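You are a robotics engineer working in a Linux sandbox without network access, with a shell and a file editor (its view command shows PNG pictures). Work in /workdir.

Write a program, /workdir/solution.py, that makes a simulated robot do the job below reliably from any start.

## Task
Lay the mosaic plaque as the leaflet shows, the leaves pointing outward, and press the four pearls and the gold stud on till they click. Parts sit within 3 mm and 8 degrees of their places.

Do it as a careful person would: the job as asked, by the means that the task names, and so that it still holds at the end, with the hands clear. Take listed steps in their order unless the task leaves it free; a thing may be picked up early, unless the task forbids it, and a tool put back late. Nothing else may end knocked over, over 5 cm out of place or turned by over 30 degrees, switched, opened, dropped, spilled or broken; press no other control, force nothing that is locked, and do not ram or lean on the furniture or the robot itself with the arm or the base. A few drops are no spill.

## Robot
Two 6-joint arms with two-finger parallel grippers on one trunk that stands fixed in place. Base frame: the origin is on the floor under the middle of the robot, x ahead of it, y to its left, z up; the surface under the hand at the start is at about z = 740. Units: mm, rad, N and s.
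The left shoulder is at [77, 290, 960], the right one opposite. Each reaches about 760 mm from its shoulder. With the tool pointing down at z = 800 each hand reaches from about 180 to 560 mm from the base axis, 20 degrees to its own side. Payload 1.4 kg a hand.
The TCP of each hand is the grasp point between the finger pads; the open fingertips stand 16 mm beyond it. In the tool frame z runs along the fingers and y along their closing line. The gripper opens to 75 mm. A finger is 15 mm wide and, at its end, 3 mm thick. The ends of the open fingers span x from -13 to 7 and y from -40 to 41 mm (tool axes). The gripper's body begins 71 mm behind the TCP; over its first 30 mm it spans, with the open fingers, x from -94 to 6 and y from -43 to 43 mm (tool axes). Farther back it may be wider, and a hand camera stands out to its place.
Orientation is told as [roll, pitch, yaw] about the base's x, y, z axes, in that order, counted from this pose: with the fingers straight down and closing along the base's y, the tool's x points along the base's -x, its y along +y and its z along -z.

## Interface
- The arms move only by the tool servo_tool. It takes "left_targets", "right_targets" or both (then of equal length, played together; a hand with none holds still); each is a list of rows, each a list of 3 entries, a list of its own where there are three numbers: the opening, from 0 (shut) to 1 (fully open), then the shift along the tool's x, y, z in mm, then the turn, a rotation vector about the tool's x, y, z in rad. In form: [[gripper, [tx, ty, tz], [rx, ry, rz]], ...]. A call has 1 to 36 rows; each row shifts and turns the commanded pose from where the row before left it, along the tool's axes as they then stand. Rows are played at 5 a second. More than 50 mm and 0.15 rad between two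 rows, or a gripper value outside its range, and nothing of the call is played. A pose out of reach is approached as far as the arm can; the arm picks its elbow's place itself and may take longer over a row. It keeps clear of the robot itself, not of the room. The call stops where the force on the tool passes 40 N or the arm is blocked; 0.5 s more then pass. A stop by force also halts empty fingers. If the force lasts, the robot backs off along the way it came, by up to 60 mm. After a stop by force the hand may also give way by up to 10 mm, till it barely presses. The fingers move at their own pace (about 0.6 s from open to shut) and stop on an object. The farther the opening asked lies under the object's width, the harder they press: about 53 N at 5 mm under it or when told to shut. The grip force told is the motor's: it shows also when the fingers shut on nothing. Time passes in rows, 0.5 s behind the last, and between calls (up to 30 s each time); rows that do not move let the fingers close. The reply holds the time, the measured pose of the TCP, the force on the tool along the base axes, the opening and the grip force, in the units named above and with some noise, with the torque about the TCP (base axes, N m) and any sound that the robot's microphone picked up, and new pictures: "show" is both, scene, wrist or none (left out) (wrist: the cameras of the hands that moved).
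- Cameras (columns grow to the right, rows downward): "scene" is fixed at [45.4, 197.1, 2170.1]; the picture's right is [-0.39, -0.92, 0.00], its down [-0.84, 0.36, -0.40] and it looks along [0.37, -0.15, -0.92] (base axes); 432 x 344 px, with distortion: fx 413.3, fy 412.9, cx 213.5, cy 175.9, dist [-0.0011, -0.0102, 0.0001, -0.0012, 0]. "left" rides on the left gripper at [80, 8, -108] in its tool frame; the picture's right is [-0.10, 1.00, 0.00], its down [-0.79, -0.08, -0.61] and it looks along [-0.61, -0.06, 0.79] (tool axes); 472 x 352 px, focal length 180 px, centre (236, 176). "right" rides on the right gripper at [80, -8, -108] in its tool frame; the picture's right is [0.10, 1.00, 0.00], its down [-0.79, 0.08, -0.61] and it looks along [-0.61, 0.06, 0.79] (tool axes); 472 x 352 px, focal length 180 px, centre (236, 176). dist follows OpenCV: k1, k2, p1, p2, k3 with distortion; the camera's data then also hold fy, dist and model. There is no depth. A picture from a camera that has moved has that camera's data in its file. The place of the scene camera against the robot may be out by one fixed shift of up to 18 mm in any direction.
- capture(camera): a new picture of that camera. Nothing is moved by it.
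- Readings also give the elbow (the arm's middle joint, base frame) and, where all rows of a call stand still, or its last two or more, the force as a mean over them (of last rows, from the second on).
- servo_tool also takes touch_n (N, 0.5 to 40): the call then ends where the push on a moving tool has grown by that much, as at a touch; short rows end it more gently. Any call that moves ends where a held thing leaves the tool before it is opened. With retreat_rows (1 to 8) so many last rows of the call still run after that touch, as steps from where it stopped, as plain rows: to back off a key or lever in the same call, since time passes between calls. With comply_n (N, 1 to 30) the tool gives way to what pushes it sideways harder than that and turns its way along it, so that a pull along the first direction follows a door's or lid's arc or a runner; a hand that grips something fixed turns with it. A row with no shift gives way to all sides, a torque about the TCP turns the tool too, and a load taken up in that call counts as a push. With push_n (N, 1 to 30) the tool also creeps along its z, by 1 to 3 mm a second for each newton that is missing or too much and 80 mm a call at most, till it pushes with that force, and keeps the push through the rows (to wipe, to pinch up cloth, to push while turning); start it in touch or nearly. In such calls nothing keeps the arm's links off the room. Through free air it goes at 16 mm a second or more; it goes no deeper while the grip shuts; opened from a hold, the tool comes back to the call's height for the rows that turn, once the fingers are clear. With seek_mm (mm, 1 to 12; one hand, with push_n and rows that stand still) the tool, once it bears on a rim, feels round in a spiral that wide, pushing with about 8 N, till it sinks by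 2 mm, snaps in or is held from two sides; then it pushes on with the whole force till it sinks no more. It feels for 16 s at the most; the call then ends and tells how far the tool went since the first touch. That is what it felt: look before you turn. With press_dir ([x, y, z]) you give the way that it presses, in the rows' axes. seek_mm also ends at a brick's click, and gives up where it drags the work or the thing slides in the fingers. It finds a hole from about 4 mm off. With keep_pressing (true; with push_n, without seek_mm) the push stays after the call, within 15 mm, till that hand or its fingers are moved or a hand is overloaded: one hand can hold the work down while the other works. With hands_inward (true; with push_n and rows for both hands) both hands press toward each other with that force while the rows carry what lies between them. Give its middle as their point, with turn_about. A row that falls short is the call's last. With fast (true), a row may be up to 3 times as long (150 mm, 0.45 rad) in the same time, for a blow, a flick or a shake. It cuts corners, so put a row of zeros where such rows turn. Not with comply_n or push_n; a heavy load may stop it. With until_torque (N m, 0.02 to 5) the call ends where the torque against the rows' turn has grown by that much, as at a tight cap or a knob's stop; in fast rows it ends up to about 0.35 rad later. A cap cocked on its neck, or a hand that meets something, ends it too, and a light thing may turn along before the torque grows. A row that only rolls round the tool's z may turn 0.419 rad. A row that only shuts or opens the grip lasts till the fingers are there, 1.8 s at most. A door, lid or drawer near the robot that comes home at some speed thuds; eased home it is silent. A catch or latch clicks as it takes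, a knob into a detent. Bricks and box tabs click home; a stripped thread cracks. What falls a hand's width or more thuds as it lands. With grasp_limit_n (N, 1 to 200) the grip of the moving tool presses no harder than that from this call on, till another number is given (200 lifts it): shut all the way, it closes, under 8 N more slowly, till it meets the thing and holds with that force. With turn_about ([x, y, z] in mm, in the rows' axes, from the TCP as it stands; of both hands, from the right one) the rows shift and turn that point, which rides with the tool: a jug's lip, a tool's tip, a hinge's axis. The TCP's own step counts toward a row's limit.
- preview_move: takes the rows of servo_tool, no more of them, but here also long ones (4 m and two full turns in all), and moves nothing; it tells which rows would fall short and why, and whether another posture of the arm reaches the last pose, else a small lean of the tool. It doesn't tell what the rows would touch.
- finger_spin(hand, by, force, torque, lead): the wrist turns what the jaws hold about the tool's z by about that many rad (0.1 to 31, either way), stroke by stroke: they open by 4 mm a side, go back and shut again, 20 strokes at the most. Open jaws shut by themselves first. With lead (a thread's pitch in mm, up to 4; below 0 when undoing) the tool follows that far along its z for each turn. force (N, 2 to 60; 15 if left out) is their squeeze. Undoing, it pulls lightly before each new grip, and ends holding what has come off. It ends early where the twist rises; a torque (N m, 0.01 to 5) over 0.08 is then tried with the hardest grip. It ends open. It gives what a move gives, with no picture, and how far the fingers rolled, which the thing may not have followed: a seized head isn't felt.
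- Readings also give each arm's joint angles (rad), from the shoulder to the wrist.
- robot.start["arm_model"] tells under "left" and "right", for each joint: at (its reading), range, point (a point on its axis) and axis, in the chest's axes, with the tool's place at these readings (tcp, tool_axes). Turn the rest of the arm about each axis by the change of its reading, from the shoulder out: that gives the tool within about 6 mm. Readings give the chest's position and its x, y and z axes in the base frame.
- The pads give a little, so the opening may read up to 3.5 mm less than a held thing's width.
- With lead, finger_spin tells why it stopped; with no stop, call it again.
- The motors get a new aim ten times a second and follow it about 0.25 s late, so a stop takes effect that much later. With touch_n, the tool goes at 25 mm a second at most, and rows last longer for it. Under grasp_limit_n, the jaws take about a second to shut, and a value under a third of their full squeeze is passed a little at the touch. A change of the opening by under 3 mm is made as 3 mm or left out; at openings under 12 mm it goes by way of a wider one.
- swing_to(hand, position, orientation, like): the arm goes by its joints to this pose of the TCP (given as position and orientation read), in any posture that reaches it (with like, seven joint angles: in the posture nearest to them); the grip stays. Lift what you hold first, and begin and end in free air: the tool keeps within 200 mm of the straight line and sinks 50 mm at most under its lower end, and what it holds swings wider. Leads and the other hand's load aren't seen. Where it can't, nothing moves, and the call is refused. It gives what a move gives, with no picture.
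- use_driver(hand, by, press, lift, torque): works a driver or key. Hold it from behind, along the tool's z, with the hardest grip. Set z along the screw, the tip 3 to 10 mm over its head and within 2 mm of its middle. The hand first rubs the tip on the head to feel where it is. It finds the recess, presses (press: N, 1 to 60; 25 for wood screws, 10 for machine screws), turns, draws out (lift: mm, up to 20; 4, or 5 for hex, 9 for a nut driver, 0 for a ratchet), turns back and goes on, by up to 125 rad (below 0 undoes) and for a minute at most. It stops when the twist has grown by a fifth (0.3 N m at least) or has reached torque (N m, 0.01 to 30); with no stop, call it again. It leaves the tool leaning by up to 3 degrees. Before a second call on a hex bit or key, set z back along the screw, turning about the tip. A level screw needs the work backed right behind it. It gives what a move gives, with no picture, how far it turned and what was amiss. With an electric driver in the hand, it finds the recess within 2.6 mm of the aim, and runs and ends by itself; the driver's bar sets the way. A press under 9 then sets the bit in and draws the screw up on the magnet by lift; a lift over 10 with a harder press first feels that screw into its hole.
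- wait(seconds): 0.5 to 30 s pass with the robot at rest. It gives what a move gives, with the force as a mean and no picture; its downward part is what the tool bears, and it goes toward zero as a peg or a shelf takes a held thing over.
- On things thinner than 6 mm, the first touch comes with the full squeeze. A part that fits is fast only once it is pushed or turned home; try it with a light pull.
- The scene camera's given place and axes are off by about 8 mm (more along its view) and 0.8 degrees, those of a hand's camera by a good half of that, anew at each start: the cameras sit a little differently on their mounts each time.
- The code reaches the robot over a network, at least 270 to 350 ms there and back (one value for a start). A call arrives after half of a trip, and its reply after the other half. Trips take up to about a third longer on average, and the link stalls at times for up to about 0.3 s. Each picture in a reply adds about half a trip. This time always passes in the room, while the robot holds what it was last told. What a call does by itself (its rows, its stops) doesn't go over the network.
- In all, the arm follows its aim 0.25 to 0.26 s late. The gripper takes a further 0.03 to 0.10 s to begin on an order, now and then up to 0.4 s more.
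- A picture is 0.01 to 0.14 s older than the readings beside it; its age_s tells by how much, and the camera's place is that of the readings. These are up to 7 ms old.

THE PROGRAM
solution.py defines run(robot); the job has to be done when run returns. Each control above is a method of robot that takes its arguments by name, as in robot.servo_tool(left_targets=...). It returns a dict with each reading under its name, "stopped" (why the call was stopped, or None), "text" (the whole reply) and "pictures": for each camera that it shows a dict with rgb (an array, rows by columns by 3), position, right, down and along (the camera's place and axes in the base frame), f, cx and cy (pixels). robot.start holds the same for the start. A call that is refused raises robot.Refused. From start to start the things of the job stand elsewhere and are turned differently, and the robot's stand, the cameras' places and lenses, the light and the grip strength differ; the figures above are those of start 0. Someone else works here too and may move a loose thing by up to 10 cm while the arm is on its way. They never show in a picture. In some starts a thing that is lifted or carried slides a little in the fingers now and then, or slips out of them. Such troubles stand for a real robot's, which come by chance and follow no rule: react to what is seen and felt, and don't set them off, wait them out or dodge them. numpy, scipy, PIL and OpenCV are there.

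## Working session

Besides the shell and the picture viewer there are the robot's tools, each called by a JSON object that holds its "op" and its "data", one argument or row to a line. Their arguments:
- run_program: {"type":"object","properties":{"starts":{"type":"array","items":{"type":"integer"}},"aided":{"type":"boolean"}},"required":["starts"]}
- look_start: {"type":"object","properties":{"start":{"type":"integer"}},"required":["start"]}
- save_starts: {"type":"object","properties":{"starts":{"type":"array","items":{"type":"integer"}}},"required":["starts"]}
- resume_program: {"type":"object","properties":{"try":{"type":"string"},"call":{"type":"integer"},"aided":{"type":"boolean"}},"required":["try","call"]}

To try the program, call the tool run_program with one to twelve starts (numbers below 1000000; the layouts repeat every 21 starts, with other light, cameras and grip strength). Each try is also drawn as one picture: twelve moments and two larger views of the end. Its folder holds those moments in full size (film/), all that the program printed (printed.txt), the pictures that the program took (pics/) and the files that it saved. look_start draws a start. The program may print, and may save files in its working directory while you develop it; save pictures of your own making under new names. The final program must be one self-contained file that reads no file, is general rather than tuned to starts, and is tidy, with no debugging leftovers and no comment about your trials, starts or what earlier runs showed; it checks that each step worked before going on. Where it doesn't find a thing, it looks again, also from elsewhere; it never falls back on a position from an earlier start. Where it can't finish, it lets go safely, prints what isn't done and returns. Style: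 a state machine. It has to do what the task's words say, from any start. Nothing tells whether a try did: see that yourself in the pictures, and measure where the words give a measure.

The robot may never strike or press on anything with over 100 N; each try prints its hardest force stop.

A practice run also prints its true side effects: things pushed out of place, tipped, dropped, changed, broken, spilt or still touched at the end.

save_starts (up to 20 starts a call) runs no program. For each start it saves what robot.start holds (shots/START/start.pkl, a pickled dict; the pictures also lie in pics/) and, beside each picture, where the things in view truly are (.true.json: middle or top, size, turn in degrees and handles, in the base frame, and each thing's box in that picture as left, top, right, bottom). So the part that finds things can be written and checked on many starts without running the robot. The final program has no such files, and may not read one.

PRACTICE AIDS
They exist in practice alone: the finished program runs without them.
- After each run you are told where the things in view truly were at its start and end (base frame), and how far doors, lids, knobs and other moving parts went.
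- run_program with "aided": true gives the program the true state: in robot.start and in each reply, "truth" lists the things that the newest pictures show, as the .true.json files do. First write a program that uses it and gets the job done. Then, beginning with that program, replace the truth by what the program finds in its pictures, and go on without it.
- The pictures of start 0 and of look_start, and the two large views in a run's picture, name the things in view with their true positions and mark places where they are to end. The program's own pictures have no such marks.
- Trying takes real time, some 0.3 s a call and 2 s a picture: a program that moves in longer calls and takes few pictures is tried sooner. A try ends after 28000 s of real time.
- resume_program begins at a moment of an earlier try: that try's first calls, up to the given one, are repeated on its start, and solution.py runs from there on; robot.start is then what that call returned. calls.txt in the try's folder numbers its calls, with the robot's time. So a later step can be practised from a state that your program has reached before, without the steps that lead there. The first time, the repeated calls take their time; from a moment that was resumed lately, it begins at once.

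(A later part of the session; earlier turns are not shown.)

```bash
cd /workdir && cat src/b_shape.py src/c_fit.py
```

```text
# ---------------------------------------------------------------------------
# Shapes of the parts
# ---------------------------------------------------------------------------

class Shape:
    """Coloured faces, with points along their edges for matching against a picture."""

    def __init__(self, spacing, wall_shade=0.6):
        self.spacing, self.wall_shade = spacing, wall_shade
        self.vertices, self.faces, self.paints = [], [], {}

    def face(self, outlines, normal, colour, layer, surface=None):
        """Faces of one surface blend into each other; higher layers hide lower ones."""
        loops = []
        for outline in outlines:
            loops.append(len(self.vertices) + np.arange(len(outline)))
            self.vertices.extend(outline)
        rise = int(round(2.4 * normal[2]))
        sector = int(round(np.arctan2(normal[1], normal[0]) / (np.pi / 4))) % 8 if normal[2] < 0.95 else -1
        shade = self.wall_shade + (1 - self.wall_shade) * max(rise, 0) / 2
        paint = self.paints.setdefault((colour, sector, rise), (len(self.paints), np.array(colour) * shade))[0]
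        self.faces.append((loops, normal, paint, layer, surface or ("own", len(self.faces))))

    def decal(self, outlines, z, colour, layer):
        self.face([np.c_[o, np.full(len(o), z)] for o in outlines], UP, colour, layer)

    def prism(self, outlines, bottom, top, colour, layer):
        """The first outline is the outer one, the others are holes; all run anticlockwise."""
        for index, outline in enumerate(outlines):
            surface = ("wall", len(self.faces))
            for a, b in zip(outline, np.roll(outline, -1, 0)):
                normal = unit(np.array([b[1] - a[1], a[0] - b[0], 0])) * (-1 if index else 1)
                self.face([[(*a, bottom), (*b, bottom), (*b, top), (*a, top)]], normal, colour, layer, surface)
        self.decal(outlines, top, colour, layer + 1)

    def lathe(self, profile, colour, layer, centre=(0, 0), sides=20):
        """A round body, from (radius, height) pairs that run from its foot to its top."""
        surface = ("lathe", len(self.faces))
        ring = circle(1, sides)
        for (r0, z0), (r1, z1) in zip(profile, profile[1:]):
            for a, b in zip(ring, np.roll(ring, -1, 0)):
                normal = unit(np.r_[unit(a + b) * (z1 - z0), r0 - r1])
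                corners = [(*(centre + a * r0), z0), (*(centre + b * r0), z0),
                           (*(centre + b * r1), z1), (*(centre + a * r1), z1)]
                self.face([corners], normal, colour, layer, surface)

    def finish(self):
        self.vertices = np.array(self.vertices, float)
        self.loops = [f[0] for f in self.faces]
        self.normals = np.array([f[1] for f in self.faces])
        self.paint = np.array([f[2] for f in self.faces])
        self.layer = np.array([f[3] for f in self.faces])
        surfaces = {}
        self.surface = np.array([surfaces.setdefault(f[4], len(surfaces)) for f in self.faces])
        self.middles = np.array([self.vertices[loops[0]].mean(0) for loops in self.loops])
        self.colours = np.array([colour for _, colour in self.paints.values()])
        edges = np.array([(a, b, face) for face, loops in enumerate(self.loops)
                          for loop in loops for a, b in zip(loop, np.roll(loop, -1))])
        spans = self.vertices[edges[:, 1]] - self.vertices[edges[:, 0]]
        lengths = np.linalg.norm(spans, axis=1)
        counts = np.ceil(lengths / self.spacing - 1e-6).astype(int)
        owner = np.repeat(np.arange(len(edges)), counts)
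        share = np.concatenate([(np.arange(n) + 0.5) / n for n in counts if n])
        self.edge_ends, self.edge_share = edges[owner, :2], share
        self.edge_points = self.vertices[edges[owner, 0]] + spans[owner] * share[:, None]
        self.edge_spans = spans[owner] / counts[owner, None]
        self.edge_face = edges[owner, 2]
        return self


def circle(radius, sides=20):
    angles = np.arange(sides) * 2 * np.pi / sides
    return radius * np.c_[np.cos(angles), np.sin(angles)]


def square(side):
    return side / 2 * np.array([(1.0, 1), (-1, 1), (-1, -1), (1, -1)])


def diamond(side):
    return circle(side / np.sqrt(2), 4)


def quarter_turns(outline):
    return [np.asarray(outline, float) @ rotation(UP * k * np.pi / 2)[:2, :2].T for k in range(4)]


def flower(petals, reach, radius, phase=0.0, steps=5):
    """The outline of overlapping round petals whose middles lie at the given reach."""
    half = np.pi / petals
    notch = reach * np.cos(half) + np.sqrt(radius ** 2 - (reach * np.sin(half)) ** 2)
    spread = np.arctan2(notch * np.sin(half), notch * np.cos(half) - reach)
    arc = np.linspace(-spread, spread, steps + 1)[:-1]
    petal = reach + radius * np.exp(1j * arc)
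    points = np.concatenate([petal * np.exp(1j * (phase + 2 * half * k)) for k in range(petals)])
    return np.c_[points.real, points.imag]


# ---------------------------------------------------------------------------
# Fitting shapes to a picture
# ---------------------------------------------------------------------------

GAMMA = 2.2


def linear_light(rgb):
    return 160 * (rgb / 160) ** GAMMA


class View:
    """A hand camera's picture, with the camera's pose and a mask of what the hand hides."""

    def __init__(self, picture, camera, blur=0.9):
        self.rgb = np.asarray(picture["rgb"], np.float32)
        self.light = linear_light(self.rgb)
        self.focal = float(picture["f"])
        self.centre = np.array([picture["cx"], picture["cy"]]) - 0.5
        self.size = np.array(self.rgb.shape[1::-1])
        self.camera, self.blur = camera, blur
        self.hidden = np.zeros(self.rgb.shape[:2], np.uint8)
        self.gain = np.ones(3)

    def pixels(self, local):
        return local[..., :2] / np.maximum(local[..., 2:], 1e-3) * self.focal + self.centre

    def project(self, points):
        return self.pixels(apply(inverse(self.camera), points))

    def rays(self, pixels):
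        flat = (np.asarray(pixels, float) - self.centre) / self.focal
        return np.concatenate([flat, np.ones(flat.shape[:-1] + (1,))], -1) @ self.camera[:3, :3].T

    def on_plane(self, pixels, z):
        rays = self.rays(pixels)
        return self.camera[:3, 3] + rays * (z - self.camera[2, 3]) / np.minimum(rays[..., 2:], -1e-3)

    def shows(self, points, margin=3):
        local = apply(inverse(self.camera), np.atleast_2d(points))
        pixels = self.pixels(local)
        inside = (local[:, 2] > NEAR) & np.all((pixels > margin) & (pixels < self.size - 1 - margin), 1)
        at = np.clip(np.round(pixels), 0, self.size - 1).astype(int)
        return inside & (self.hidden[at[:, 1], at[:, 0]] == 0)


NEAR = 15.0


def clip_near(loop):
    kept = []
    for a, b in zip(loop, np.roll(loop, -1, 0)):
        if a[2] >= NEAR:
            kept.append(a)
        if (a[2] >= NEAR) != (b[2] >= NEAR):
            kept.append(a + (b - a) * (NEAR - a[2]) / (b[2] - a[2]))
    return np.array(kept).reshape(-1, 3)


class Sketch:
    """An enlarged drawing of a part of the picture that tells which face lies at each point."""

    def __init__(self, view, bodies, low, high):
        self.low = low
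        self.zoom = float(np.clip(1100 / np.sqrt(np.prod(high - low)), 3, 12))
        self.image = np.zeros((np.ceil((high - low) * self.zoom).astype(int) + 1)[::-1], np.uint16)
        queue, outlines, first_paint, first_surface, colours = [], [], 1, 1, [np.zeros((1, 3))]
        for index, (shape, place, rank) in enumerate(bodies):
            relative = inverse(view.camera) @ place
            local = apply(relative, shape.vertices)
            flat = self.fixed(view.pixels(local))
            outlines.append((local, flat, local[:, 2].min() < NEAR))
            sight = shape.middles - inverse(relative)[:3, 3]
            distance = np.linalg.norm(sight, axis=1)
            for face in np.flatnonzero(np.sum(sight * shape.normals, 1) < 0):
                queue.append((rank, shape.layer[face], -distance[face], index, face,
                              first_paint + shape.paint[face], first_surface + shape.surface[face]))
            first_paint += len(shape.colours)
            first_surface += shape.surface.max() + 1
            colours.append(shape.colours)
        queue.sort()
        self.number = [np.zeros(len(body[0].loops), int) for body in bodies]
        for number, (_, _, _, index, face, _, _) in enumerate(queue, 1):
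            self.number[index][face] = number
            local, flat, close = outlines[index]
            loops = bodies[index][0].loops[face]
            if close:
                loops = [self.fixed(view.pixels(clip_near(local[loop]))) for loop in loops]
            else:
                loops = [flat[loop] for loop in loops]
            loops = [loop for loop in loops if len(loop) > 2]
            if loops:
                cv2.fillPoly(self.image, loops, number, shift=3)
        self.body = np.array([-1] + [entry[3] for entry in queue])
        self.paint = np.array([0] + [entry[5] for entry in queue])
        self.surface = np.array([0] + [entry[6] for entry in queue])
        self.colours = linear_light(np.concatenate(colours) * view.gain)

    def fixed(self, pixels):
        return np.round(np.clip((pixels - self.low) * self.zoom, -6e4, 6e4) * 8).astype(np.int32)

    def faces_at(self, pixels):
        at = np.round((pixels - self.low) * self.zoom).astype(int)
        return self.image[np.clip(at[..., 1], 0, self.image.shape[0] - 1),
                          np.clip(at[..., 0], 0, self.image.shape[1] - 1)]


def visible_edges(view, bodies, active, margin, most):
    """Edge points of the active bodies that the picture should show, with their normals in it."""
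    found = []
    for index in range(active):
        shape, place, _ = bodies[index]
        points = apply(place, shape.edge_points)
        chosen = np.flatnonzero(view.shows(points))
        pixels = view.project(points[chosen])
        along = view.project(points[chosen] + shape.edge_spans[chosen] @ place[:3, :3].T * 0.1) - pixels
        found.append((np.full(len(chosen), index), chosen, points[chosen], pixels, along * 10))
    body, sample, points, pixels, along = (np.concatenate(part) for part in zip(*found))
    if len(pixels) < 6:
        return None
    sketch = Sketch(view, bodies, pixels.min(0) - margin, pixels.max(0) + margin)
    own = np.concatenate([sketch.number[i][bodies[i][0].edge_face[f[1]]] for i, f in enumerate(found)])
    normals = unit(along[:, ::-1] * (1, -1))
    sides = np.array([sketch.faces_at(pixels + normals * side * 1.6 / sketch.zoom) for side in (-1, 1)])
    inner, outer = sides.max(0), sides.min(0)
    seen = np.flatnonzero((own > 0) & (inner >= own) & (outer < own) & (sketch.surface[inner] == sketch.surface[own])
                          & (sketch.surface[outer] != sketch.surface[own]))
    if len(seen) < 6:
        return None
    run = np.cumsum(np.linalg.norm(along[seen], axis=1))
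    seen = seen[np.unique(np.floor(run / max(1.5, run[-1] / most)), return_index=True)[1]]
    return sketch, body[seen], sample[seen], points[seen], pixels[seen], normals[seen]


def match_edges(view, bodies, active, scale, search, most=450):
    """Slide the expected colours across each edge till they match the picture.

    bodies holds (shape, pose, painting rank); edges are taken from the first `active` of them.
    """
    half, step = 6, 0.5 * scale
    edges = visible_edges(view, bodies, active, 6 * scale, most)
    if edges is None:
        return None
    sketch, body, sample, points, pixels, normals = edges
    count = len(pixels)
    across = np.arange(-half, half + 1) * step
    fine = (np.arange(-44, 44) + 0.5) * step / 4
    spread = np.exp(-0.5 * ((across[:, None] - fine) / np.hypot(view.blur, 0.8 * (scale - 1))) ** 2)
    spread = (spread / spread.sum(1, keepdims=True)).astype(np.float32)
    used, paint = np.unique(np.r_[0, sketch.paint[sketch.faces_at(
        pixels[:, None] + normals[:, None] * fine[:, None])].ravel()], return_inverse=True)
    cover = spread @ np.eye(len(used), dtype=np.float32)[paint[1:].reshape(count, -1)]
    backdrop, cover = cover[..., 0], cover[..., 1:]

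    reach = int(np.ceil(search / step))
    line = np.arange(-half - reach, half + reach + 1) * step
    where = (pixels[:, None] + normals[:, None] * line[:, None]).astype(np.float32)
    image = view.light if scale == 1 else cv2.GaussianBlur(view.light, (0, 0), 0.8 * (scale - 1))
    profile = cv2.remap(image, where, None, cv2.INTER_LINEAR, borderMode=cv2.BORDER_REPLICATE)
    covered = cv2.remap(view.hidden, where, None, cv2.INTER_NEAREST, borderValue=1)[:, reach:-reach] > 0
    weight = (np.cos(np.linspace(-1.25, 1.25, len(across))) ** 2 * ~covered).astype(np.float32)
    weight /= weight.sum(1, keepdims=True) + 1e-6
    windows = np.lib.stride_tricks.sliding_window_view(profile, len(across), 1)

    def without_backdrop(values):
        share = (weight * backdrop)[:, None] @ values / (np.sum(weight * backdrop ** 2, 1) + 1e-4)[:, None, None]
        return values - backdrop[..., None] * share

    nominal = sketch.colours[used[1:]].astype(np.float32)
    colours, trust = nominal, np.ones(count, np.float32)
    design = without_backdrop(cover)
    best = np.full(count, reach)
    for attempt in range(2):
        if attempt or search < 2:
            seen = without_backdrop(windows[np.arange(count), best].transpose(0, 2, 1))
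            weighted = (design * (weight * trust[:, None])[..., None]).reshape(-1, len(nominal))
            normal = weighted.T @ design.reshape(-1, len(nominal))
            right = weighted.T @ seen.reshape(-1, 3)
            prior = nominal * np.clip(np.sum(nominal * right, 0) / (np.sum(nominal * (normal @ nominal), 0) + 1), 0.4, 2)
            hold = 0.1 if search < 2 else 2.0
            colours = np.linalg.solve(normal + hold * np.eye(len(nominal)), right + hold * prior).astype(np.float32)
        expected = design @ colours
        energy = np.einsum("nt,ntc->n", weight, expected ** 2)[:, None]
        power = np.einsum("nsct,nt->ns", windows ** 2, weight)
        behind = np.einsum("nsct,nt->nsc", windows, weight * backdrop)
        agreement = np.einsum("nsct,ntc->ns", windows, expected * weight[..., None])
        stiff = 0.02 * energy + 1
        cost = (power - np.sum(behind ** 2, 2) / (np.sum(weight * backdrop ** 2, 1)[:, None] + 1e-4)
                - (agreement + stiff) ** 2 / (energy + stiff) + stiff)
        contrast = power - np.sum(np.einsum("nsct,nt->nsc", windows, weight) ** 2, 2)
        misfit = (np.maximum(cost, 0) + 40) / (contrast + 40)
        best = np.argmin(misfit + 0.15 * (np.arange(-reach, reach + 1) / reach) ** 2 * (search >= 2), 1)
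        best = np.clip(best, 1, 2 * reach - 1)
        before, at, after = (misfit[np.arange(count), best + k] for k in (-1, 0, 1))
        trust = (np.clip(1 - at / 0.7, 0, 1) ** 2).astype(np.float32)
    bend = np.maximum(before + after - 2 * at, 1e-6)
    offset = (best - reach + np.clip((before - after) / (2 * bend), -1, 1)) * step
    sigma = scale * np.sqrt(0.1 ** 2 + 0.06 * at / bend)
    good = (at < 0.6) & (at <= np.minimum(before, after)) & (covered.mean(1) < 0.3)
    return dict(body=body, sample=sample, points=points, pixels=pixels, normals=normals,
                offset=offset, sigma=sigma, good=good, misfit=at, open=covered.mean(1) < 0.3)


def edge_jacobian(view, place, points, normals):
    """How edge points move along their normals when the body takes a step in its own axes."""
    local = apply(inverse(view.camera), points)
    pull = np.c_[normals, -np.sum(normals * local[:, :2], 1) / local[:, 2]] * view.focal / local[:, 2:]
    pull = pull @ view.camera[:3, :3].T @ place[:3, :3]
    return np.c_[pull, np.cross(apply(inverse(place), points), pull)]


class Fit:
    """A fitted pose, its information matrix and the share of the edges that agree with it."""

    def __init__(self, place, information=np.zeros((6, 6)), score=0.0, count=0, misfit=1.0):
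        self.pose, self.information, self.score, self.count, self.misfit = place, information, score, count, misfit


COARSE = ((2, 7), (1.5, 4), (1, 2.5), (1, 1.5), (1, 1.5))
FINE = ((1, 3), (1, 1.5), (1, 1.5))
WIDE = ((4, 22), (4, 14), (3, 9)) + COARSE


def fit_pose(views, shape, guess, slack, stages=FINE, others=(), rank=1, prior=None):
    """Refine a body's pose in one or more views.

    slack holds how far the pose may be off the prior (or the guess): three shifts and
    three turns in the body's axes. others are (shape, pose, rank) of the things around it.
    """
    place = guess
    prior = guess if prior is None else prior
    stiffness = np.diag(1 / np.asarray(slack, float) ** 2) if np.ndim(slack) == 1 else slack
    for scale, search in stages:
        matches = [(view, match_edges(view, [(shape, place, rank), *others], 1, scale, search)) for view in views]
        matches = [(view, m) for view, m in matches if m is not None]
        if not matches:
            return Fit(guess)
        jacobian = np.concatenate([edge_jacobian(view, place, m["points"], m["normals"]) for view, m in matches])
        offset, sigma, good, misfit, exposed = (np.concatenate([m[key] for _, m in matches])
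                                                for key in ("offset", "sigma", "good", "misfit", "open"))
        away = pose_step(inverse(prior) @ place)
        step = np.zeros(6)
        for width in np.geomspace(search, 0.45 * scale, 6):
            rest = offset - jacobian @ step
            weight = good / (1 + (rest / width) ** 2) ** 2 / (2 * sigma) ** 2
            information = jacobian.T @ (jacobian * weight[:, None])
            step = np.linalg.solve(information + stiffness, jacobian.T @ (weight * offset) - stiffness @ away)
        place = place @ step_pose(step)
    agree = good & (np.abs(offset - jacobian @ step) < 0.7)
    total = max(exposed.sum(), 1)
    return Fit(place, information, agree.sum() / total, int(agree.sum()),
               np.where(agree, misfit, 0.7)[exposed].sum() / total)
```

```bash
cd /workdir && cat dev/parts0.py dev/common.py dev/kin.py dev/lib1.py dev/mont.py
```

```text
PINK,WHITE,GOLD,PEARL=(205,90,125),(235,233,220),(190,145,50),(200,195,185)
G=dict(side=203,thick=14.4,peg=82,pegr=2.4,pegh=12,pegc=1.0,
  lside=184,lthick=5,a=29.7,cell=34.85,inner=85.9,holer=3,ringr=6.5,lpeg=82,
  tside=34,tthick=4,line_o=30,line_i=28,kh=16,
  dr=7,dp=3.2,dc=3.5,cr=5,cp=5,cc=2.,pr=10,tpr=2.5,tph=23,
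  l0=17.3,l1=-15.3,w1=2.8,w2=5.8,w3=7.3,w4=7.7,w5=7,w6=5.6,w7=2.9,
  rr=8,rh=9.5,rt=15,sr=8,sh=9.5,st=15)
def base_shape(g=G):
    s=Shape(2.5); s.prism([square(g['side'])],-g['thick'],0,PINK,0)
    for c in square(2*g['peg']): s.lathe([(g['pegr'],0),(g['pegr'],g['pegh']-g['pegc']),(g['pegr']-g['pegc'],g['pegh']),(0,g['pegh'])],(190,80,40),4,c,10)
    return s.finish()
def lattice_shape(g=G):
    a=g['a'];h=g['cell']/np.sqrt(2);e=g['inner']
    cells=[(0,0)]+[tuple(c) for c in square(2*a)]+[tuple(c) for c in circle(2*a,4)]+[tuple(c) for c in square(4*a)]
    holes=[diamond(g['cell'])+c for c in cells]
    for y in(-a,a):
        d=e-(3*a-h); holes+=quarter_turns([(3*a-h,y),(e,y-d),(e,y+d)])
    holes+=[circle(g['holer'],12)+c for c in square(2*g['lpeg'])]
    s=Shape(2.5,0.4); s.prism([square(g['lside'])]+holes,0,g['lthick'],WHITE,2); return s.finish()
def tile_shape(kind,g=G):
    plate,knob={'daisy':((215,190,70),(238,238,215)),'clover':((150,110,185),(228,210,235)),'leaf':((65,150,140),(160,215,170)),'pegged':((220,105,85),(245,210,185))}[kind]
    s=Shape(1.2); t=g['tthick']; s.prism([diamond(g['tside'])],0,t,plate,0)
    s.decal([diamond(g['line_o']),diamond(g['line_i'])],t,tuple(k+1 for k in knob),2)
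    if kind=='daisy': s.prism([flower(8,g['dr'],g['dp'],steps=4)],t,g['kh'],knob,4); s.decal([circle(g['dc'],12)],g['kh'],(225,150,45),6)
    if kind=='clover': s.prism([flower(4,g['cr'],g['cp'],steps=7)],t,g['kh'],knob,4); s.decal([circle(g['cc'],10)],g['kh'],plate,6)
    if kind=='pegged':
        s.prism([circle(g['pr'])],t,g['kh'],knob,4); s.lathe([(g['tpr'],g['kh']),(g['tpr'],g['tph']-1),(g['tpr']-1,g['tph']),(0,g['tph'])],GOLD,6,sides=10)
    if kind=='leaf':
        ys=np.array([g['l0'],12,6,2,-3,-7,-10,-13,g['l1']]); w=np.array([0]+[g['w%d'%k] for k in range(1,8)]+[0])
        o=np.r_[np.c_[-w,ys][:-1],np.c_[w,ys][::-1][:-1]]
        s.prism([o],t,g['kh'],knob,4)
        s.decal([[(.35,14),(-.35,14),(-.35,-13.5),(.35,-13.5)]],g['kh'],(90,140,110),6)
        for y in (-9,-4,1): s.decal([[(0,y-.45),(4.6,y+4.2),(4.2,y+4.7),(0,y+.45),(-4.2,y+4.7),(-4.6,y+4.2)]],g['kh'],(90,140,110),6)
    return s.finish()
def cap_shape(kind,g=G):
    r,h,t=(g['rr'],g['rh'],g['rt']) if kind=='pearl' else (g['sr'],g['sh'],g['st'])
    s=Shape(1.2); s.lathe([(r,0)]+[(r*np.cos(a),h+(t-h)*np.sin(a)) for a in np.linspace(0,np.pi/2,5)],PEARL if kind=='pearl' else GOLD,4); return s.finish()
import os
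os.environ['OMP_NUM_THREADS']='1';os.environ['OPENBLAS_NUM_THREADS']='1'
import sys,pickle,time,glob,json
sys.path.insert(0,'/workdir/dev')
from mont import mont
for f in ['src/a_math.py','src/b_shape.py','src/c_fit.py','dev/parts0.py']: exec(compile(open('/workdir/'+f).read(),f,'exec'))
np.set_printoptions(precision=2,suppress=True,linewidth=200)
def read_cam(p): return pose(p['position'],Rotation.from_matrix(np.c_[p['right'],p['down'],p['along']]).as_matrix())
def dark_mask(v):
    m=(v.rgb.max(2)<75).astype(np.uint8); m[:150]=0; m=cv2.morphologyEx(m,cv2.MORPH_OPEN,np.ones((3,3)))
    n,l=cv2.connectedComponents(m); keep=np.unique(l[255:,130:380]); m=np.isin(l,keep[keep>0]).astype(np.uint8); m[260:]=1
    return cv2.dilate(m,np.ones((5,5)))
def overlay(v,bodies,z=3,active=None,crop=None):
    im=cv2.resize(v.rgb[:,:,::-1].astype(np.uint8),None,fx=z,fy=z,interpolation=cv2.INTER_CUBIC)
    m=match_edges(v,bodies,active or len(bodies),1,1.5,3000)
    if m is not None:
        for p,g,o in zip(m['pixels'],m['good'],m['offset']):
            cv2.circle(im,tuple(np.round(((p+.5)*z-.5)*4).astype(int)),3,(0,255,0) if g and abs(o)<.7 else (255,0,0),-1,cv2.LINE_AA,2)
        if crop:
            c=(m['pixels'].min(0)+m['pixels'].max(0))/2*z; im=cv2.getRectSubPix(im,(crop,crop),tuple(c))
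    return cv2.rotate(im,cv2.ROTATE_180)
def truth(S):
    T=S['truth']; return T['things'] if isinstance(T,dict) else T
def geom_fit(build,g,names,items,iters=6,search=(4,3,2,1.5,1.5,1.5),slack=(30,30,30,.1,.1,.1),verbose=True):
    """items: list of [views, pose]"""
    for it in range(iters):
        sh=build(g); D=[]
        for n in names:
            g2=dict(g); g2[n]+=0.01; dv=(build(g2).vertices-sh.vertices)/0.01
            D.append(dv[sh.edge_ends[:,0]]*(1-sh.edge_share[:,None])+dv[sh.edge_ends[:,1]]*sh.edge_share[:,None])
        D=np.array(D); H=np.eye(len(names))*1.0; b=np.zeros(len(names)); sc=[]
        s=search[min(it,len(search)-1)]
        for item in items:
            vs,P=item[:2]; sl=item[2] if len(item)>2 else slack
            f=fit_pose(vs,sh,P,sl,((1,s),)); P=item[1]=f.pose; sc.append(f.score)
            Js=[];rs=[];ws=[]
            for v in vs:
                m=match_edges(v,[(sh,P,1)],1,1,s,1000)
                if m is None: continue
                Jp=edge_jacobian(v,P,m['points'],m['normals']); Jg=np.einsum('nk,pnk->np',Jp[:,:3],D[:,m['sample']])
                Js.append(np.c_[Jp,Jg]); rs.append(m['offset']); ws.append(m['good']/(1+(m['offset']/(s*0.5))**2)**2/m['sigma']**2)
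            if not Js: continue
            Jm=np.concatenate(Js);r=np.concatenate(rs);w=np.concatenate(ws)
            A=Jm.T@(Jm*w[:,None]); c=Jm.T@(w*r); A[:6,:6]+=np.diag(1/np.array(sl,float)**2)
            X=np.linalg.solve(A[:6,:6],np.c_[A[:6,6:],c[:6]]); H+=A[6:,6:]-A[6:,:6]@X[:,:-1]; b+=c[6:]-A[6:,:6]@X[:,-1]
        d=np.linalg.solve(H,b)
        for n,x in zip(names,d): g[n]+=x
    if verbose: print('score %.2f'%np.mean(sc),{n:round(float(g[n]),2) for n in names})
    return g
def load_views(run):
    S,L=pickle.load(open(f'runs/{run}/log.pkl','rb')); V=[]
    for side,_,_,r in L:
        p=r['pictures'][side]; v=View(p,read_cam(p)); v.hidden=dark_mask(v); v.r=r; v.side=side; V.append(v)
    return S,V
def geom_fit2(build,g,names,items,searches,hold=1.0):
    """items: dict(views=[(view,arg)],pose,prior,slack)"""
    g0=dict(g)
    for s in searches:
        cache={}
        def get(arg):
            if arg not in cache:
                sh=build(g,arg); D=[]
                for n in names:
                    g2=dict(g); g2[n]+=0.01; dv=(build(g2,arg).vertices-sh.vertices)/0.01
                    D.append(dv[sh.edge_ends[:,0]]*(1-sh.edge_share[:,None])+dv[sh.edge_ends[:,1]]*sh.edge_share[:,None])
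                cache[arg]=sh,np.array(D)
            return cache[arg]
        H=np.eye(len(names))*hold; b=hold*np.array([g0[n]-g[n] for n in names]); sc=[]; back=[]
        for it in items:
            P=it['pose']; Js=[];rs=[];ws=[]
            for v,arg in it['views']:
                sh,D=get(arg); m=match_edges(v,[(sh,P,1)],1,1 if s<5 else 2,s,500)
                if m is None: continue
                Jp=edge_jacobian(v,P,m['points'],m['normals']); Jg=np.einsum('nk,pnk->np',Jp[:,:3],D[:,m['sample']])
                Js.append(np.c_[Jp,Jg]); rs.append(m['offset']); ws.append(m['good']/(1+(m['offset']/(s*0.5))**2)**2/(2*m['sigma'])**2); sc.append(np.mean(m['good']&(abs(m['offset'])<.5)))
            if not Js: continue
            Jm=np.concatenate(Js);r=np.concatenate(rs);w=np.concatenate(ws); St=np.diag(1/np.array(it['slack'],float)**2)
            A=Jm.T@(Jm*w[:,None]); c=Jm.T@(w*r); A[:6,:6]+=St; c[:6]-=St@pose_step(inverse(it['prior'])@P)
            X=np.linalg.solve(A[:6,:6],np.c_[A[:6,6:],c[:6]]); H+=A[6:,6:]-A[6:,:6]@X[:,:-1]; b+=c[6:]-A[6:,:6]@X[:,-1]; back.append((it,X))
        d=np.linalg.solve(H,b)
        for n,x in zip(names,d): g[n]+=x
        for it,X in back: it['pose']=it['pose']@step_pose(X[:,-1]-X[:,:-1]@d)
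    print('score %.2f'%np.mean(sc),{n:round(float(g[n]),2) for n in names})
def read_tool(r,side): return pose(r[side+'_position'],Rotation.from_euler('xyz',r[side+'_orientation']).as_matrix()@DOWN_AXES)
import numpy as np, pickle
from scipy.spatial.transform import Rotation as Rot
R0=np.diag([-1.,1,-1])
def rpy(o): return Rot.from_euler('xyz',o).as_matrix()@R0
def rv(v):
    t=np.linalg.norm(v)
    if t<1e-12: return np.eye(3)
    k=np.asarray(v)/t; K=np.array([[0,-k[2],k[1]],[k[2],0,-k[0]],[-k[1],k[0],0]])
    return np.eye(3)+np.sin(t)*K+(1-np.cos(t))*K@K
def logR(R): return Rot.from_matrix(R).as_rotvec()
J=[0,1,3,4,5,6]
class Kin:
    def __init__(s,start,side):
        m=start['arm_model'][side]
        s.at=np.array(m['at'])[J]; s.rng=np.array(m['range'])[J]
        s.pt=np.array(m['point'])[J]+np.array([0,0,960.]); s.ax=np.array(m['axis'])[J]; s.ax/=np.linalg.norm(s.ax,axis=1)[:,None]
        s.tcp=np.array(m['tcp'])+np.array([0,0,960.]); s.R=Rot.from_matrix(np.array(m['tool_axes']).T).as_matrix()
    def fk(s,q,jac=False):
        R=np.eye(3); t=np.zeros(3); A=[];P=[]
        for i in range(6):
            A.append(R@s.ax[i]);P.append(R@s.pt[i]+t)
            Ri=rv(s.ax[i]*(q[i]-s.at[i])); t=t+R@(s.pt[i]-Ri@s.pt[i]); R=R@Ri
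        p=R@s.tcp+t
        if jac:
            A=np.array(A);P=np.array(P)
            return p,R@s.R,np.vstack([np.cross(A,p-P).T,A.T]),P,A
        return p,R@s.R
    def ik(s,p,R,q0=None):
        q=np.array([0,1,0.8,1,1.57,0]) if q0 is None else q0.copy()
        if q0 is None:
            q[0]=s.ax[0][2]*np.arctan2(p[1]-s.pt[0][1],p[0]-s.pt[0][0])
        for it in range(60):
            pp,RR,Jm,_,_=s.fk(q,True); e=np.r_[p-pp,200*logR(R@RR.T)]; Jm=Jm*np.array([1,1,1,200,200,200])[:,None]
            if np.linalg.norm(e)<0.01: return q,True
            d=np.linalg.solve(Jm.T@Jm+np.eye(6)*4,Jm.T@e); d*=min(1,0.3/np.abs(d).max()); q=q+d
        return q,False
    def margin(s,q): return np.minimum(q-s.rng[:,0],s.rng[:,1]-q)
class Arm:
    def __init__(s,robot,side):
        s.r=robot; s.side=side; s.K=Kin(robot.start,side); s.take(robot.start); s.cp=s.p.copy(); s.cR=s.R.copy(); s.g=1.0
    def take(s,r):
        s.last=r; s.p=np.array(r[s.side+'_position'],float); s.R=rpy(r[s.side+'_orientation']); s.q=np.array(r[s.side+'_joint angles'])[J]
    def line(s,p,R,step=30,ang=0.12,frm=None):
        p0,R0_=frm or (s.cp,s.cR)
        v=logR(R@R0_.T); n=int(max(1,np.ceil(np.linalg.norm(p-p0)/step),np.ceil(np.linalg.norm(v)/ang)))
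        return [(p0+(p-p0)*(i+1)/n, rv(v*(i+1)/n)@R0_) for i in range(n)]
    def play(s,poses,g=None,show='none',**kw):
        g=s.g if g is None else g; rows=[]
        for p,R in poses:
            rows.append([g,list(map(float,s.cR.T@(p-s.cp))),list(map(float,logR(s.cR.T@R)))]); s.cp=np.array(p,float); s.cR=R
        while rows:
            r=s.r.servo_tool(**{s.side+'_targets':rows[:36]},show=show if len(rows)<=36 else 'none',**kw); rows=rows[36:]
        s.g=g; s.take(r); return r
    def dith(s,p,R,amps,A):
        q,ok=s.K.ik(p,R,s.q); p0,R0_=s.K.fk(q); out=[]
        for a in amps:
            p1,R1=s.K.fk(q+a*A); out.append((p+p1-p0,R1@R0_.T@R))
        return out
import cv2,numpy as np,sys
def mont(ims,cols,out,scale=1,labels=None):
    ims=[cv2.resize(i,None,fx=scale,fy=scale,interpolation=cv2.INTER_CUBIC) if scale!=1 else i.copy() for i in ims]
    h=max(i.shape[0] for i in ims); w=max(i.shape[1] for i in ims)
    rows=(len(ims)+cols-1)//cols
    M=np.zeros((rows*h,cols*w,3),np.uint8)
    for k,i in enumerate(ims):
        if labels: cv2.putText(i,str(labels[k]),(3,14),0,0.5,(0,0,255),1)
        M[k//cols*h:k//cols*h+i.shape[0],k%cols*w:k%cols*w+i.shape[1]]=i
    cv2.imwrite(out,M)
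```

```bash
cd /workdir && cat dev/t5.py dev/t9.py dev/t4.py dev/t6.py; cat solution.py | head -80; ls start0/pics runs/006_start0 | head -40
```

```text
from common import *
from kin import Kin
D=pickle.load(open('dev/cal.pkl','rb'))
def torques(K,q):
    p,R,Jm,P,A=K.fk(q,True)
    coms=[(1,1.3,(P[1]+P[2])/2),(2,1.2,P[2]*0.4+P[3]*0.6),(3,0.45,(P[3]+P[4])/2+ (P[4]-P[3])*.3),(4,0.4,P[5]),(5,0.6,p+R@np.array([-40,0,-95.]))]
    return np.array([sum(m*9.81e-3*np.cross(c-P[j],[0,0,-1])@A[j] for k,m,c in coms if k>=j) for j in range(6)])
def lenpose(K,q,l):
    p,R,Jm,P,A=K.fk(q,True)
    return pose(p+l[0]*unit(P[1]-P[0]-[0,0,40.9])+l[1]*unit(P[2]-P[1])+l[2]*unit(P[3]-P[2])+l[3]*np.cross(A[4],A[3])+l[4]*A[1]+l[5]*A[4],R)
def fit(run,use,verbose=False):
    am,rec=D[run]; K={s:Kin({'arm_model':am},s) for s in('left','right')}
    for r in rec:
        if 'tau' not in r:
            k=K[r['side']]; r['q']=k.ik(r['tool'][:3,3],r['tool'][:3,:3],r['q'])[0] if 0 else r['q']; r['tau']=torques(k,r['q']); r['fk']=pose(*k.fk(r['q'])); r['mount']=inverse(r['tool'])@r['read']
            w,U=np.linalg.eigh(np.linalg.inv(np.linalg.inv(r['info']+1e-6*np.eye(6))+np.diag([.1,.1,.1,5e-4,5e-4,5e-4])**2)); r['W']=(U*np.sqrt(w.clip(0))).T
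    blocks={'off':[.05]*6,'flex':[1e-9,.003,.003,.02,.02,.02],'play':[1e-9,1e-9,1e-9,.01,.01,.01],'mount':[4]*3+[.008]*3,'root':[20]*3+[.03]*3,'len':[2]*6,'gain':[.02]*6,'sin':[.01]*6,'cos':[.01]*6}
    sig=np.concatenate([blocks[u] for u in use]*2+[[.4,.4,3,.007,.4,.4,.3,.007]])
    n=6*len(use)
    def res(x,raw=False):
        x=x*sig; out=[]
        for r in rec:
            a=x[:n] if r['side']=='left' else x[n:2*n]; P=dict(zip(use,a.reshape(-1,6))); z=np.zeros(6)
            dq=P['off']+P.get('flex',z)*r['tau']+P.get('play',z)*np.tanh(r['tau']/0.03)+P.get('gain',z)*(r['q']-[0,.7,1.2,1,1.57,0])+P.get('sin',z)*np.sin(2*r['q'])+P.get('cos',z)*np.cos(2*r['q'])
            root=pose((60,300 if r['side']=='left' else -300,920))
            cam=root@step_pose(P.get('root',z))@inverse(root)@lenpose(K[r['side']],r['q']+dq,P.get('len',z))@inverse(r['fk'])@r['tool']@r['mount']@step_pose(P.get('mount',z))
            o=x[2*n:2*n+4] if r['obj']=='base' else x[2*n+4:]
            e=pose_step(inverse(cam@r['rel'])@r['P']@flat_pose(*o))
            out.append(e if raw else r['W']@e)
        return np.array(out) if raw else np.r_[np.concatenate(out),x/sig]
    s=least_squares(res,np.zeros(len(sig)),method='lm',max_nfev=8*len(sig)); e=res(s.x,True); x=s.x*sig
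    sd=np.array([r['side']=='left' for r in rec])
    print(run,use,'cost %.0f'%s.cost,'L',e[sd,:3].std(0),np.degrees(e[sd,3:].std(0)),'R',e[~sd,:3].std(0),np.degrees(e[~sd,3:].std(0)),'z %.1f'%x[2*n+2])
    if verbose:
        for k,u in enumerate(use): print('   ',u,x[6*k:6*k+6]*([1,1,1,1e3,1e3,1e3] if u in('mount','root') else 1 if u=='len' else 1e3),x[n+6*k:n+6*k+6]*([1,1,1,1e3,1e3,1e3] if u in('mount','root') else 1 if u=='len' else 1e3))
for run in D:
    fit(run,['off','mount','root'],True); fit(run,['off','mount','root','flex'],True); fit(run,['off','mount','root','len']); fit(run,['off','mount','root','flex','play','len','gain'])
from common import *
F=dict(z0=16,z1=5,z2=-12,z3=-35,z4=-52, n0=6,n1=6,n2=6,n3=6,n4=6, f0=-3,f1=-13,f2=-28,f3=-49,f4=-70, o0=1.5,o1=4,o2=8,o3=20,o4=29, i0=0,i1=0,i2=0,i3=1,i4=2)
def fingers(g,gap):
    s=Shape(1.5,1.0)
    for sg in(-1,1):
        rings=[np.array([(g['n%d'%k],sg*(gap/2+g['i%d'%k]),g['z%d'%k]),(g['n%d'%k],sg*(gap/2+g['o%d'%k]),g['z%d'%k]),(g['f%d'%k],sg*(gap/2+g['o%d'%k]),g['z%d'%k]),(g['f%d'%k],sg*(gap/2+g['i%d'%k]),g['z%d'%k])]) for k in range(5)]
        for a,b in zip(rings,rings[1:]):
            mid=(a.mean(0)+b.mean(0))/2
            for k in range(4):
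                quad=np.array([a[k],a[(k+1)%4],b[(k+1)%4],b[k]]); n=unit(np.cross(quad[2]-quad[0],quad[3]-quad[1])); n*=np.sign(n@(quad.mean(0)-mid))
                s.face([quad],n,(45,43,40),0,'finger')
    return s.finish()
items=[]
def add(rs,side):
    vs=[]
    for r in rs:
        p=r['pictures'][side]; v=View(p,inverse(read_tool(r,side))@read_cam(p)); v.hidden[232:]=1; vs.append((v,round(max(r[side+'_finger_gap'],0))*1.0 if 0 else r[side+'_finger_gap']))
    items.append(dict(views=vs,pose=np.eye(4),prior=np.eye(4),slack=[3,3,3,.006,.006,.006],side=side))
for run in['007_start3','007_start9']:
    S,L=pickle.load(open(f'runs/{run}/log.pkl','rb'))
    for side in('left','right'): add([x[2] for x in L if x[0]=='own' and x[1]==side],side)
for run in['006_start0','006_start4','006_start15']:
    S,L=pickle.load(open(f'runs/{run}/log.pkl','rb'))
    add([L[i][3] for i in(14,15,16,17,22,24)],'left'); add([L[i][3] for i in(28,29,30,31,36,37)],'right')
for s in range(20):
    if s in(0,3,4,9,15): continue
    S=pickle.load(open(f'shots/{s}/start.pkl','rb'))
    for side in('left','right'): add([S],side)
for it in items:
    v,gap=it['views'][0]; it['pose']=fit_pose([v],fingers(F,gap),np.eye(4),it['slack'],((3,16),(3,9),(2,6),(2,4))).pose
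geom_fit2(fingers,F,[k for k in F if k not in('z0','z1','z3','z4','i0')],items,(6,6,4,3,2,2,1.5,1.5,1.5,1.5))
X=np.array([pose_step(it['pose']) for it in items]); print(X.mean(0),X.std(0)*[1,1,1,57,57,57]); print(X[:10]*[1,1,1,57,57,57])
for side in('left','right'): print(np.mean([pose_step(it['views'][0][0].camera) for it in items if it['side']==side],0).round(4).tolist())
pickle.dump((F,items[:10]),open('dev/fingers.pkl','wb'))
ims=[cv2.rotate(overlay(v,[(fingers(F,gap),it['pose'],1)],3),cv2.ROTATE_180)[420:750,330:1130] for it in items[:2] for v,gap in it['views'][::3]]
mont(ims,2,'v/a.png')
from common import *
G.update(cell=34.85,inner=85.9,holer=3,pegr=2.35,pegh=12.5,side=203,thick=14.4)
out={}
for run in ['006_start0','006_start4','006_start15']:
    S,V=load_views(run); T=truth(S); b=[t for t in T if t['name']=='plaque base'][0]; l=[t for t in T if 'lattice' in t['name']][0]
    B=flat_pose(*b['centre'][:2],757,np.radians(b['yaw'])); LT=flat_pose(*l['centre'][:2],760,np.radians(l['yaw']))
    bs=base_shape(G); ls=lattice_shape(G); rec=[]
    for i,v in enumerate(V[:38]):
        sh,P=(bs,B) if i>13 else (ls,LT)
        f=fit_pose([v],sh,P,[30,30,30,.1,.1,.1],WIDE)
        if f.score<0.75: continue
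        cam=P@inverse(f.pose)@v.camera
        tool=pose(v.r[v.side+'_position'],Rotation.from_euler('xyz',v.r[v.side+'_orientation']).as_matrix()@DOWN_AXES)
        mount=inverse(tool)@v.camera; tt=cam@inverse(mount)
        q=np.array(v.r[v.side+'_joint angles'])[[0,1,3,4,5,6]]
        rec.append(dict(i=i,side=v.side,q=q,tool=tool,read=v.camera,obj='base' if i>13 else 'lat',P=P,rel=inverse(v.camera)@f.pose,info=f.information))
        if run=='006_start0' and i%2==0 or i%6==0: print(i,v.side[0],'%.2f'%f.score,q,'|',(tt[:3,3]-tool[:3,3]).round(1),np.degrees(rotation_vector(tt@inverse(tool))).round(1),'tool',np.degrees(rotation_vector(inverse(tool)@tt)).round(1))
    out[run]=(S['arm_model'],rec); print(pose_step(mount))
pickle.dump(out,open('dev/cal.pkl','wb'))
from common import *
out={}
G.update(thick=14.4)
for run in ['006_start0','006_start4','006_start15']:
    S,V=load_views(run); T=[t for t in truth(S) if 'tile' in t['name'] and t['tilt']==0]
    sh={k:tile_shape(k) for k in['daisy','clover','leaf','pegged']}
    tiles=[(t['name'].split()[0],flat_pose(*t['centre'][:2],t['foot_top_z'][0],np.radians(t['yaw']))) for t in T]
    from kin import Kin
    keep=[]; corr=np.eye(4)
    for i,v in list(enumerate(V))[38:]:
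        read=v.camera; best=None
        # coarse: shift search by colour saturation
        hsv=cv2.cvtColor(v.rgb.astype(np.uint8),cv2.COLOR_RGB2HSV); m=((hsv[...,0]>50)&(hsv[...,0]<150)&(hsv[...,1]>50)).astype(np.float32); m=cv2.GaussianBlur(m,(0,0),4)
        C=np.array([P[:3,3]+[0,0,6] for k,P in tiles if k in('leaf','clover')]); C=C[v.shows(C,10)]
        if len(C)<2: continue
        px=v.project(C); sc=[(cv2.remap(m,(px+[a,b])[None].astype(np.float32),None,1).sum(),a,b) for a in range(-20,21,2) for b in range(-20,21,2)]
        _,a,b=max(sc); v.camera=v.camera@step_pose([0,0,0,b/200,-a/200,0])
        for st in [((2,7),(2,5)),((1.5,4),(1,3)),FINE]:
            H=np.diag(1/np.array([20,20,20,.1,.1,.1])**2); g=np.zeros(6); n=0
            for k,P in tiles:
                if not v.shows(P[:3,3],15)[0]: continue
                f=fit_pose([v],sh[k],P,[5,5,5,.02,.02,.06],st)
                if f.score<0.35: continue
                n+=1; A=inverse(P)@v.camera; Ad=np.zeros((6,6)); Ad[:3,:3]=Ad[3:,3:]=A[:3,:3]; Ad[:3,3:]=np.cross(A[:3,3],A[:3,:3].T).T
                I=np.linalg.inv(np.linalg.inv(f.information+np.eye(6)*1e-6)+np.diag([.3,.3,.1,.003,.003,.01])**2)
                H+=Ad.T@I@Ad; g+=Ad.T@I@pose_step(inverse(P)@f.pose)
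            v.camera=v.camera@step_pose(-np.linalg.solve(H,g))
        if n>=4: keep.append(v)
    out[run]=(tiles,keep); print(run,len(keep))
pickle.dump(out,open('dev/tiles.pkl','wb'))
ims=[]
for z in (16,4):
  for kind in sh:
    acc=0;W=0
    for tiles,keep in out.values():
        for k,P in tiles:
            if k!=kind: continue
            for v in keep:
                d=v.camera[:3,3]-P[:3,3]
                if not v.shows(apply(P,np.c_[diamond(36),np.full(4,10)]),5).all() or np.linalg.norm(d)>230 or d[2]/np.linalg.norm(d)<0.7: continue
                f=fit_pose([v],sh[k],P,[1,1,.3,.01,.01,.02])
                xs=np.arange(-26,26,.125)+.0625; X,Y=np.meshgrid(xs,-xs); px=v.project(apply(f.pose,np.c_[X.ravel(),Y.ravel(),np.full(X.size,z)])).reshape(X.shape+(2,)).astype(np.float32)
                w=np.linalg.norm(d)**-4; acc=acc+w*cv2.remap(v.rgb,px,None,cv2.INTER_CUBIC); W+=w
    im=(acc/W).clip(0,255).astype(np.uint8)[:,:,::-1].copy()
    for t in range(-25,26,5):
        for u in range(-25,26,5): cv2.circle(im,(208+t*8,208+u*8),1,(0,0,255),-1)
    ims.append(im)
mont(ims,4,'v/a.png')
import numpy as np, pickle
from scipy.spatial.transform import Rotation as Rot
R0=np.diag([-1.,1,-1])
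def rpy(o): return Rot.from_euler('xyz',o).as_matrix()@R0
def rv(v):
    t=np.linalg.norm(v)
    if t<1e-12: return np.eye(3)
    k=np.asarray(v)/t; K=np.array([[0,-k[2],k[1]],[k[2],0,-k[0]],[-k[1],k[0],0]])
    return np.eye(3)+np.sin(t)*K+(1-np.cos(t))*K@K
def logR(R): return Rot.from_matrix(R).as_rotvec()
J=[0,1,3,4,5,6]
class Kin:
    def __init__(s,start,side):
        m=start['arm_model'][side]
        s.at=np.array(m['at'])[J]; s.rng=np.array(m['range'])[J]
        s.pt=np.array(m['point'])[J]+np.array([0,0,960.]); s.ax=np.array(m['axis'])[J]; s.ax/=np.linalg.norm(s.ax,axis=1)[:,None]
        s.tcp=np.array(m['tcp'])+np.array([0,0,960.]); s.R=Rot.from_matrix(np.array(m['tool_axes']).T).as_matrix()
    def fk(s,q,jac=False):
        R=np.eye(3); t=np.zeros(3); A=[];P=[]
        for i in range(6):
            A.append(R@s.ax[i]);P.append(R@s.pt[i]+t)
            Ri=rv(s.ax[i]*(q[i]-s.at[i])); t=t+R@(s.pt[i]-Ri@s.pt[i]); R=R@Ri
        p=R@s.tcp+t
        if jac:
            A=np.array(A);P=np.array(P)
            return p,R@s.R,np.vstack([np.cross(A,p-P).T,A.T]),P,A
        return p,R@s.R
    def ik(s,p,R,q0=None):
        q=np.array([0,1,0.8,1,1.57,0]) if q0 is None else q0.copy()
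        if q0 is None:
            q[0]=s.ax[0][2]*np.arctan2(p[1]-s.pt[0][1],p[0]-s.pt[0][0])
        for it in range(60):
            pp,RR,Jm,_,_=s.fk(q,True); e=np.r_[p-pp,200*logR(R@RR.T)]; Jm=Jm*np.array([1,1,1,200,200,200])[:,None]
            if np.linalg.norm(e)<0.01: return q,True
            d=np.linalg.solve(Jm.T@Jm+np.eye(6)*4,Jm.T@e); d*=min(1,0.3/np.abs(d).max()); q=q+d
        return q,False
    def margin(s,q): return np.minimum(q-s.rng[:,0],s.rng[:,1]-q)
class Arm:
    def __init__(s,robot,side):
        s.r=robot; s.side=side; s.K=Kin(robot.start,side); s.take(robot.start); s.cp=s.p.copy(); s.cR=s.R.copy(); s.g=1.0
    def take(s,r):
        s.last=r; s.p=np.array(r[s.side+'_position'],float); s.R=rpy(r[s.side+'_orientation']); s.q=np.array(r[s.side+'_joint angles'])[J]
    def line(s,p,R,step=30,ang=0.12,frm=None):
        p0,R0_=frm or (s.cp,s.cR)
        v=logR(R@R0_.T); n=int(max(1,np.ceil(np.linalg.norm(p-p0)/step),np.ceil(np.linalg.norm(v)/ang)))
        return [(p0+(p-p0)*(i+1)/n, rv(v*(i+1)/n)@R0_) for i in range(n)]
    def play(s,poses,g=None,show='none',**kw):
        g=s.g if g is None else g; rows=[]
        for p,R in poses:
            rows.append([g,list(map(float,s.cR.T@(p-s.cp))),list(map(float,logR(s.cR.T@R)))]); s.cp=np.array(p,float); s.cR=R
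        while rows:
            r=s.r.servo_tool(**{s.side+'_targets':rows[:36]},show=show if len(rows)<=36 else 'none',**kw); rows=rows[36:]
        s.g=g; s.take(r); return r
    def dith(s,p,R,amps,A):
        q,ok=s.K.ik(p,R,s.q); p0,R0_=s.K.fk(q); out=[]
        for a in amps:
            p1,R1=s.K.fk(q+a*A); out.append((p+p1-p0,R1@R0_.T@R))
        return out
def toolR(lean,head): return rpy([0,-np.radians(lean),np.radians(head)])
def run(robot):
    log=[]; L,Rr=Arm(robot,'left'),Arm(robot,'right')
    def go(A,p,R,g=None,show='none'):
        r=A.play(A.line(np.array(p,float),R,45,0.14)+[(np.array(p,float),R)]*2,g=g,show=show)
        if 'reach' in r['text']: print('reach',p)
        return r
    go(L,[300,260,900],toolR(0,0)); go(Rr,[300,-260,900],toolR(0,0))
    for g in [1,.7,.45,.25,0]:
        for A in (L,Rr): log.append(('own',A.side,go(A,A.cp,A.cR,g,'wrist')))
    go(L,[330,60,860],toolR(0,0),0.3)
    for p,lean,head in [([330,-30,900],25,90),([330,-20,890],10,90),([370,-30,900],20,110),([300,-30,900],20,70)]:
        log.append(('other','right',go(Rr,p,toolR(lean,head),1,'wrist')))
    go(Rr,[300,-260,900],toolR(0,0))
    pickle.dump((robot.start,log),open('log.pkl','wb'))
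runs/006_start0:
calls.txt
film
film.png
log.pkl
pics
printed.txt
solution.py

start0/pics:
000_left.json
000_left.png
000_right.json
000_right.png
000_scene.json
000_scene.png
```

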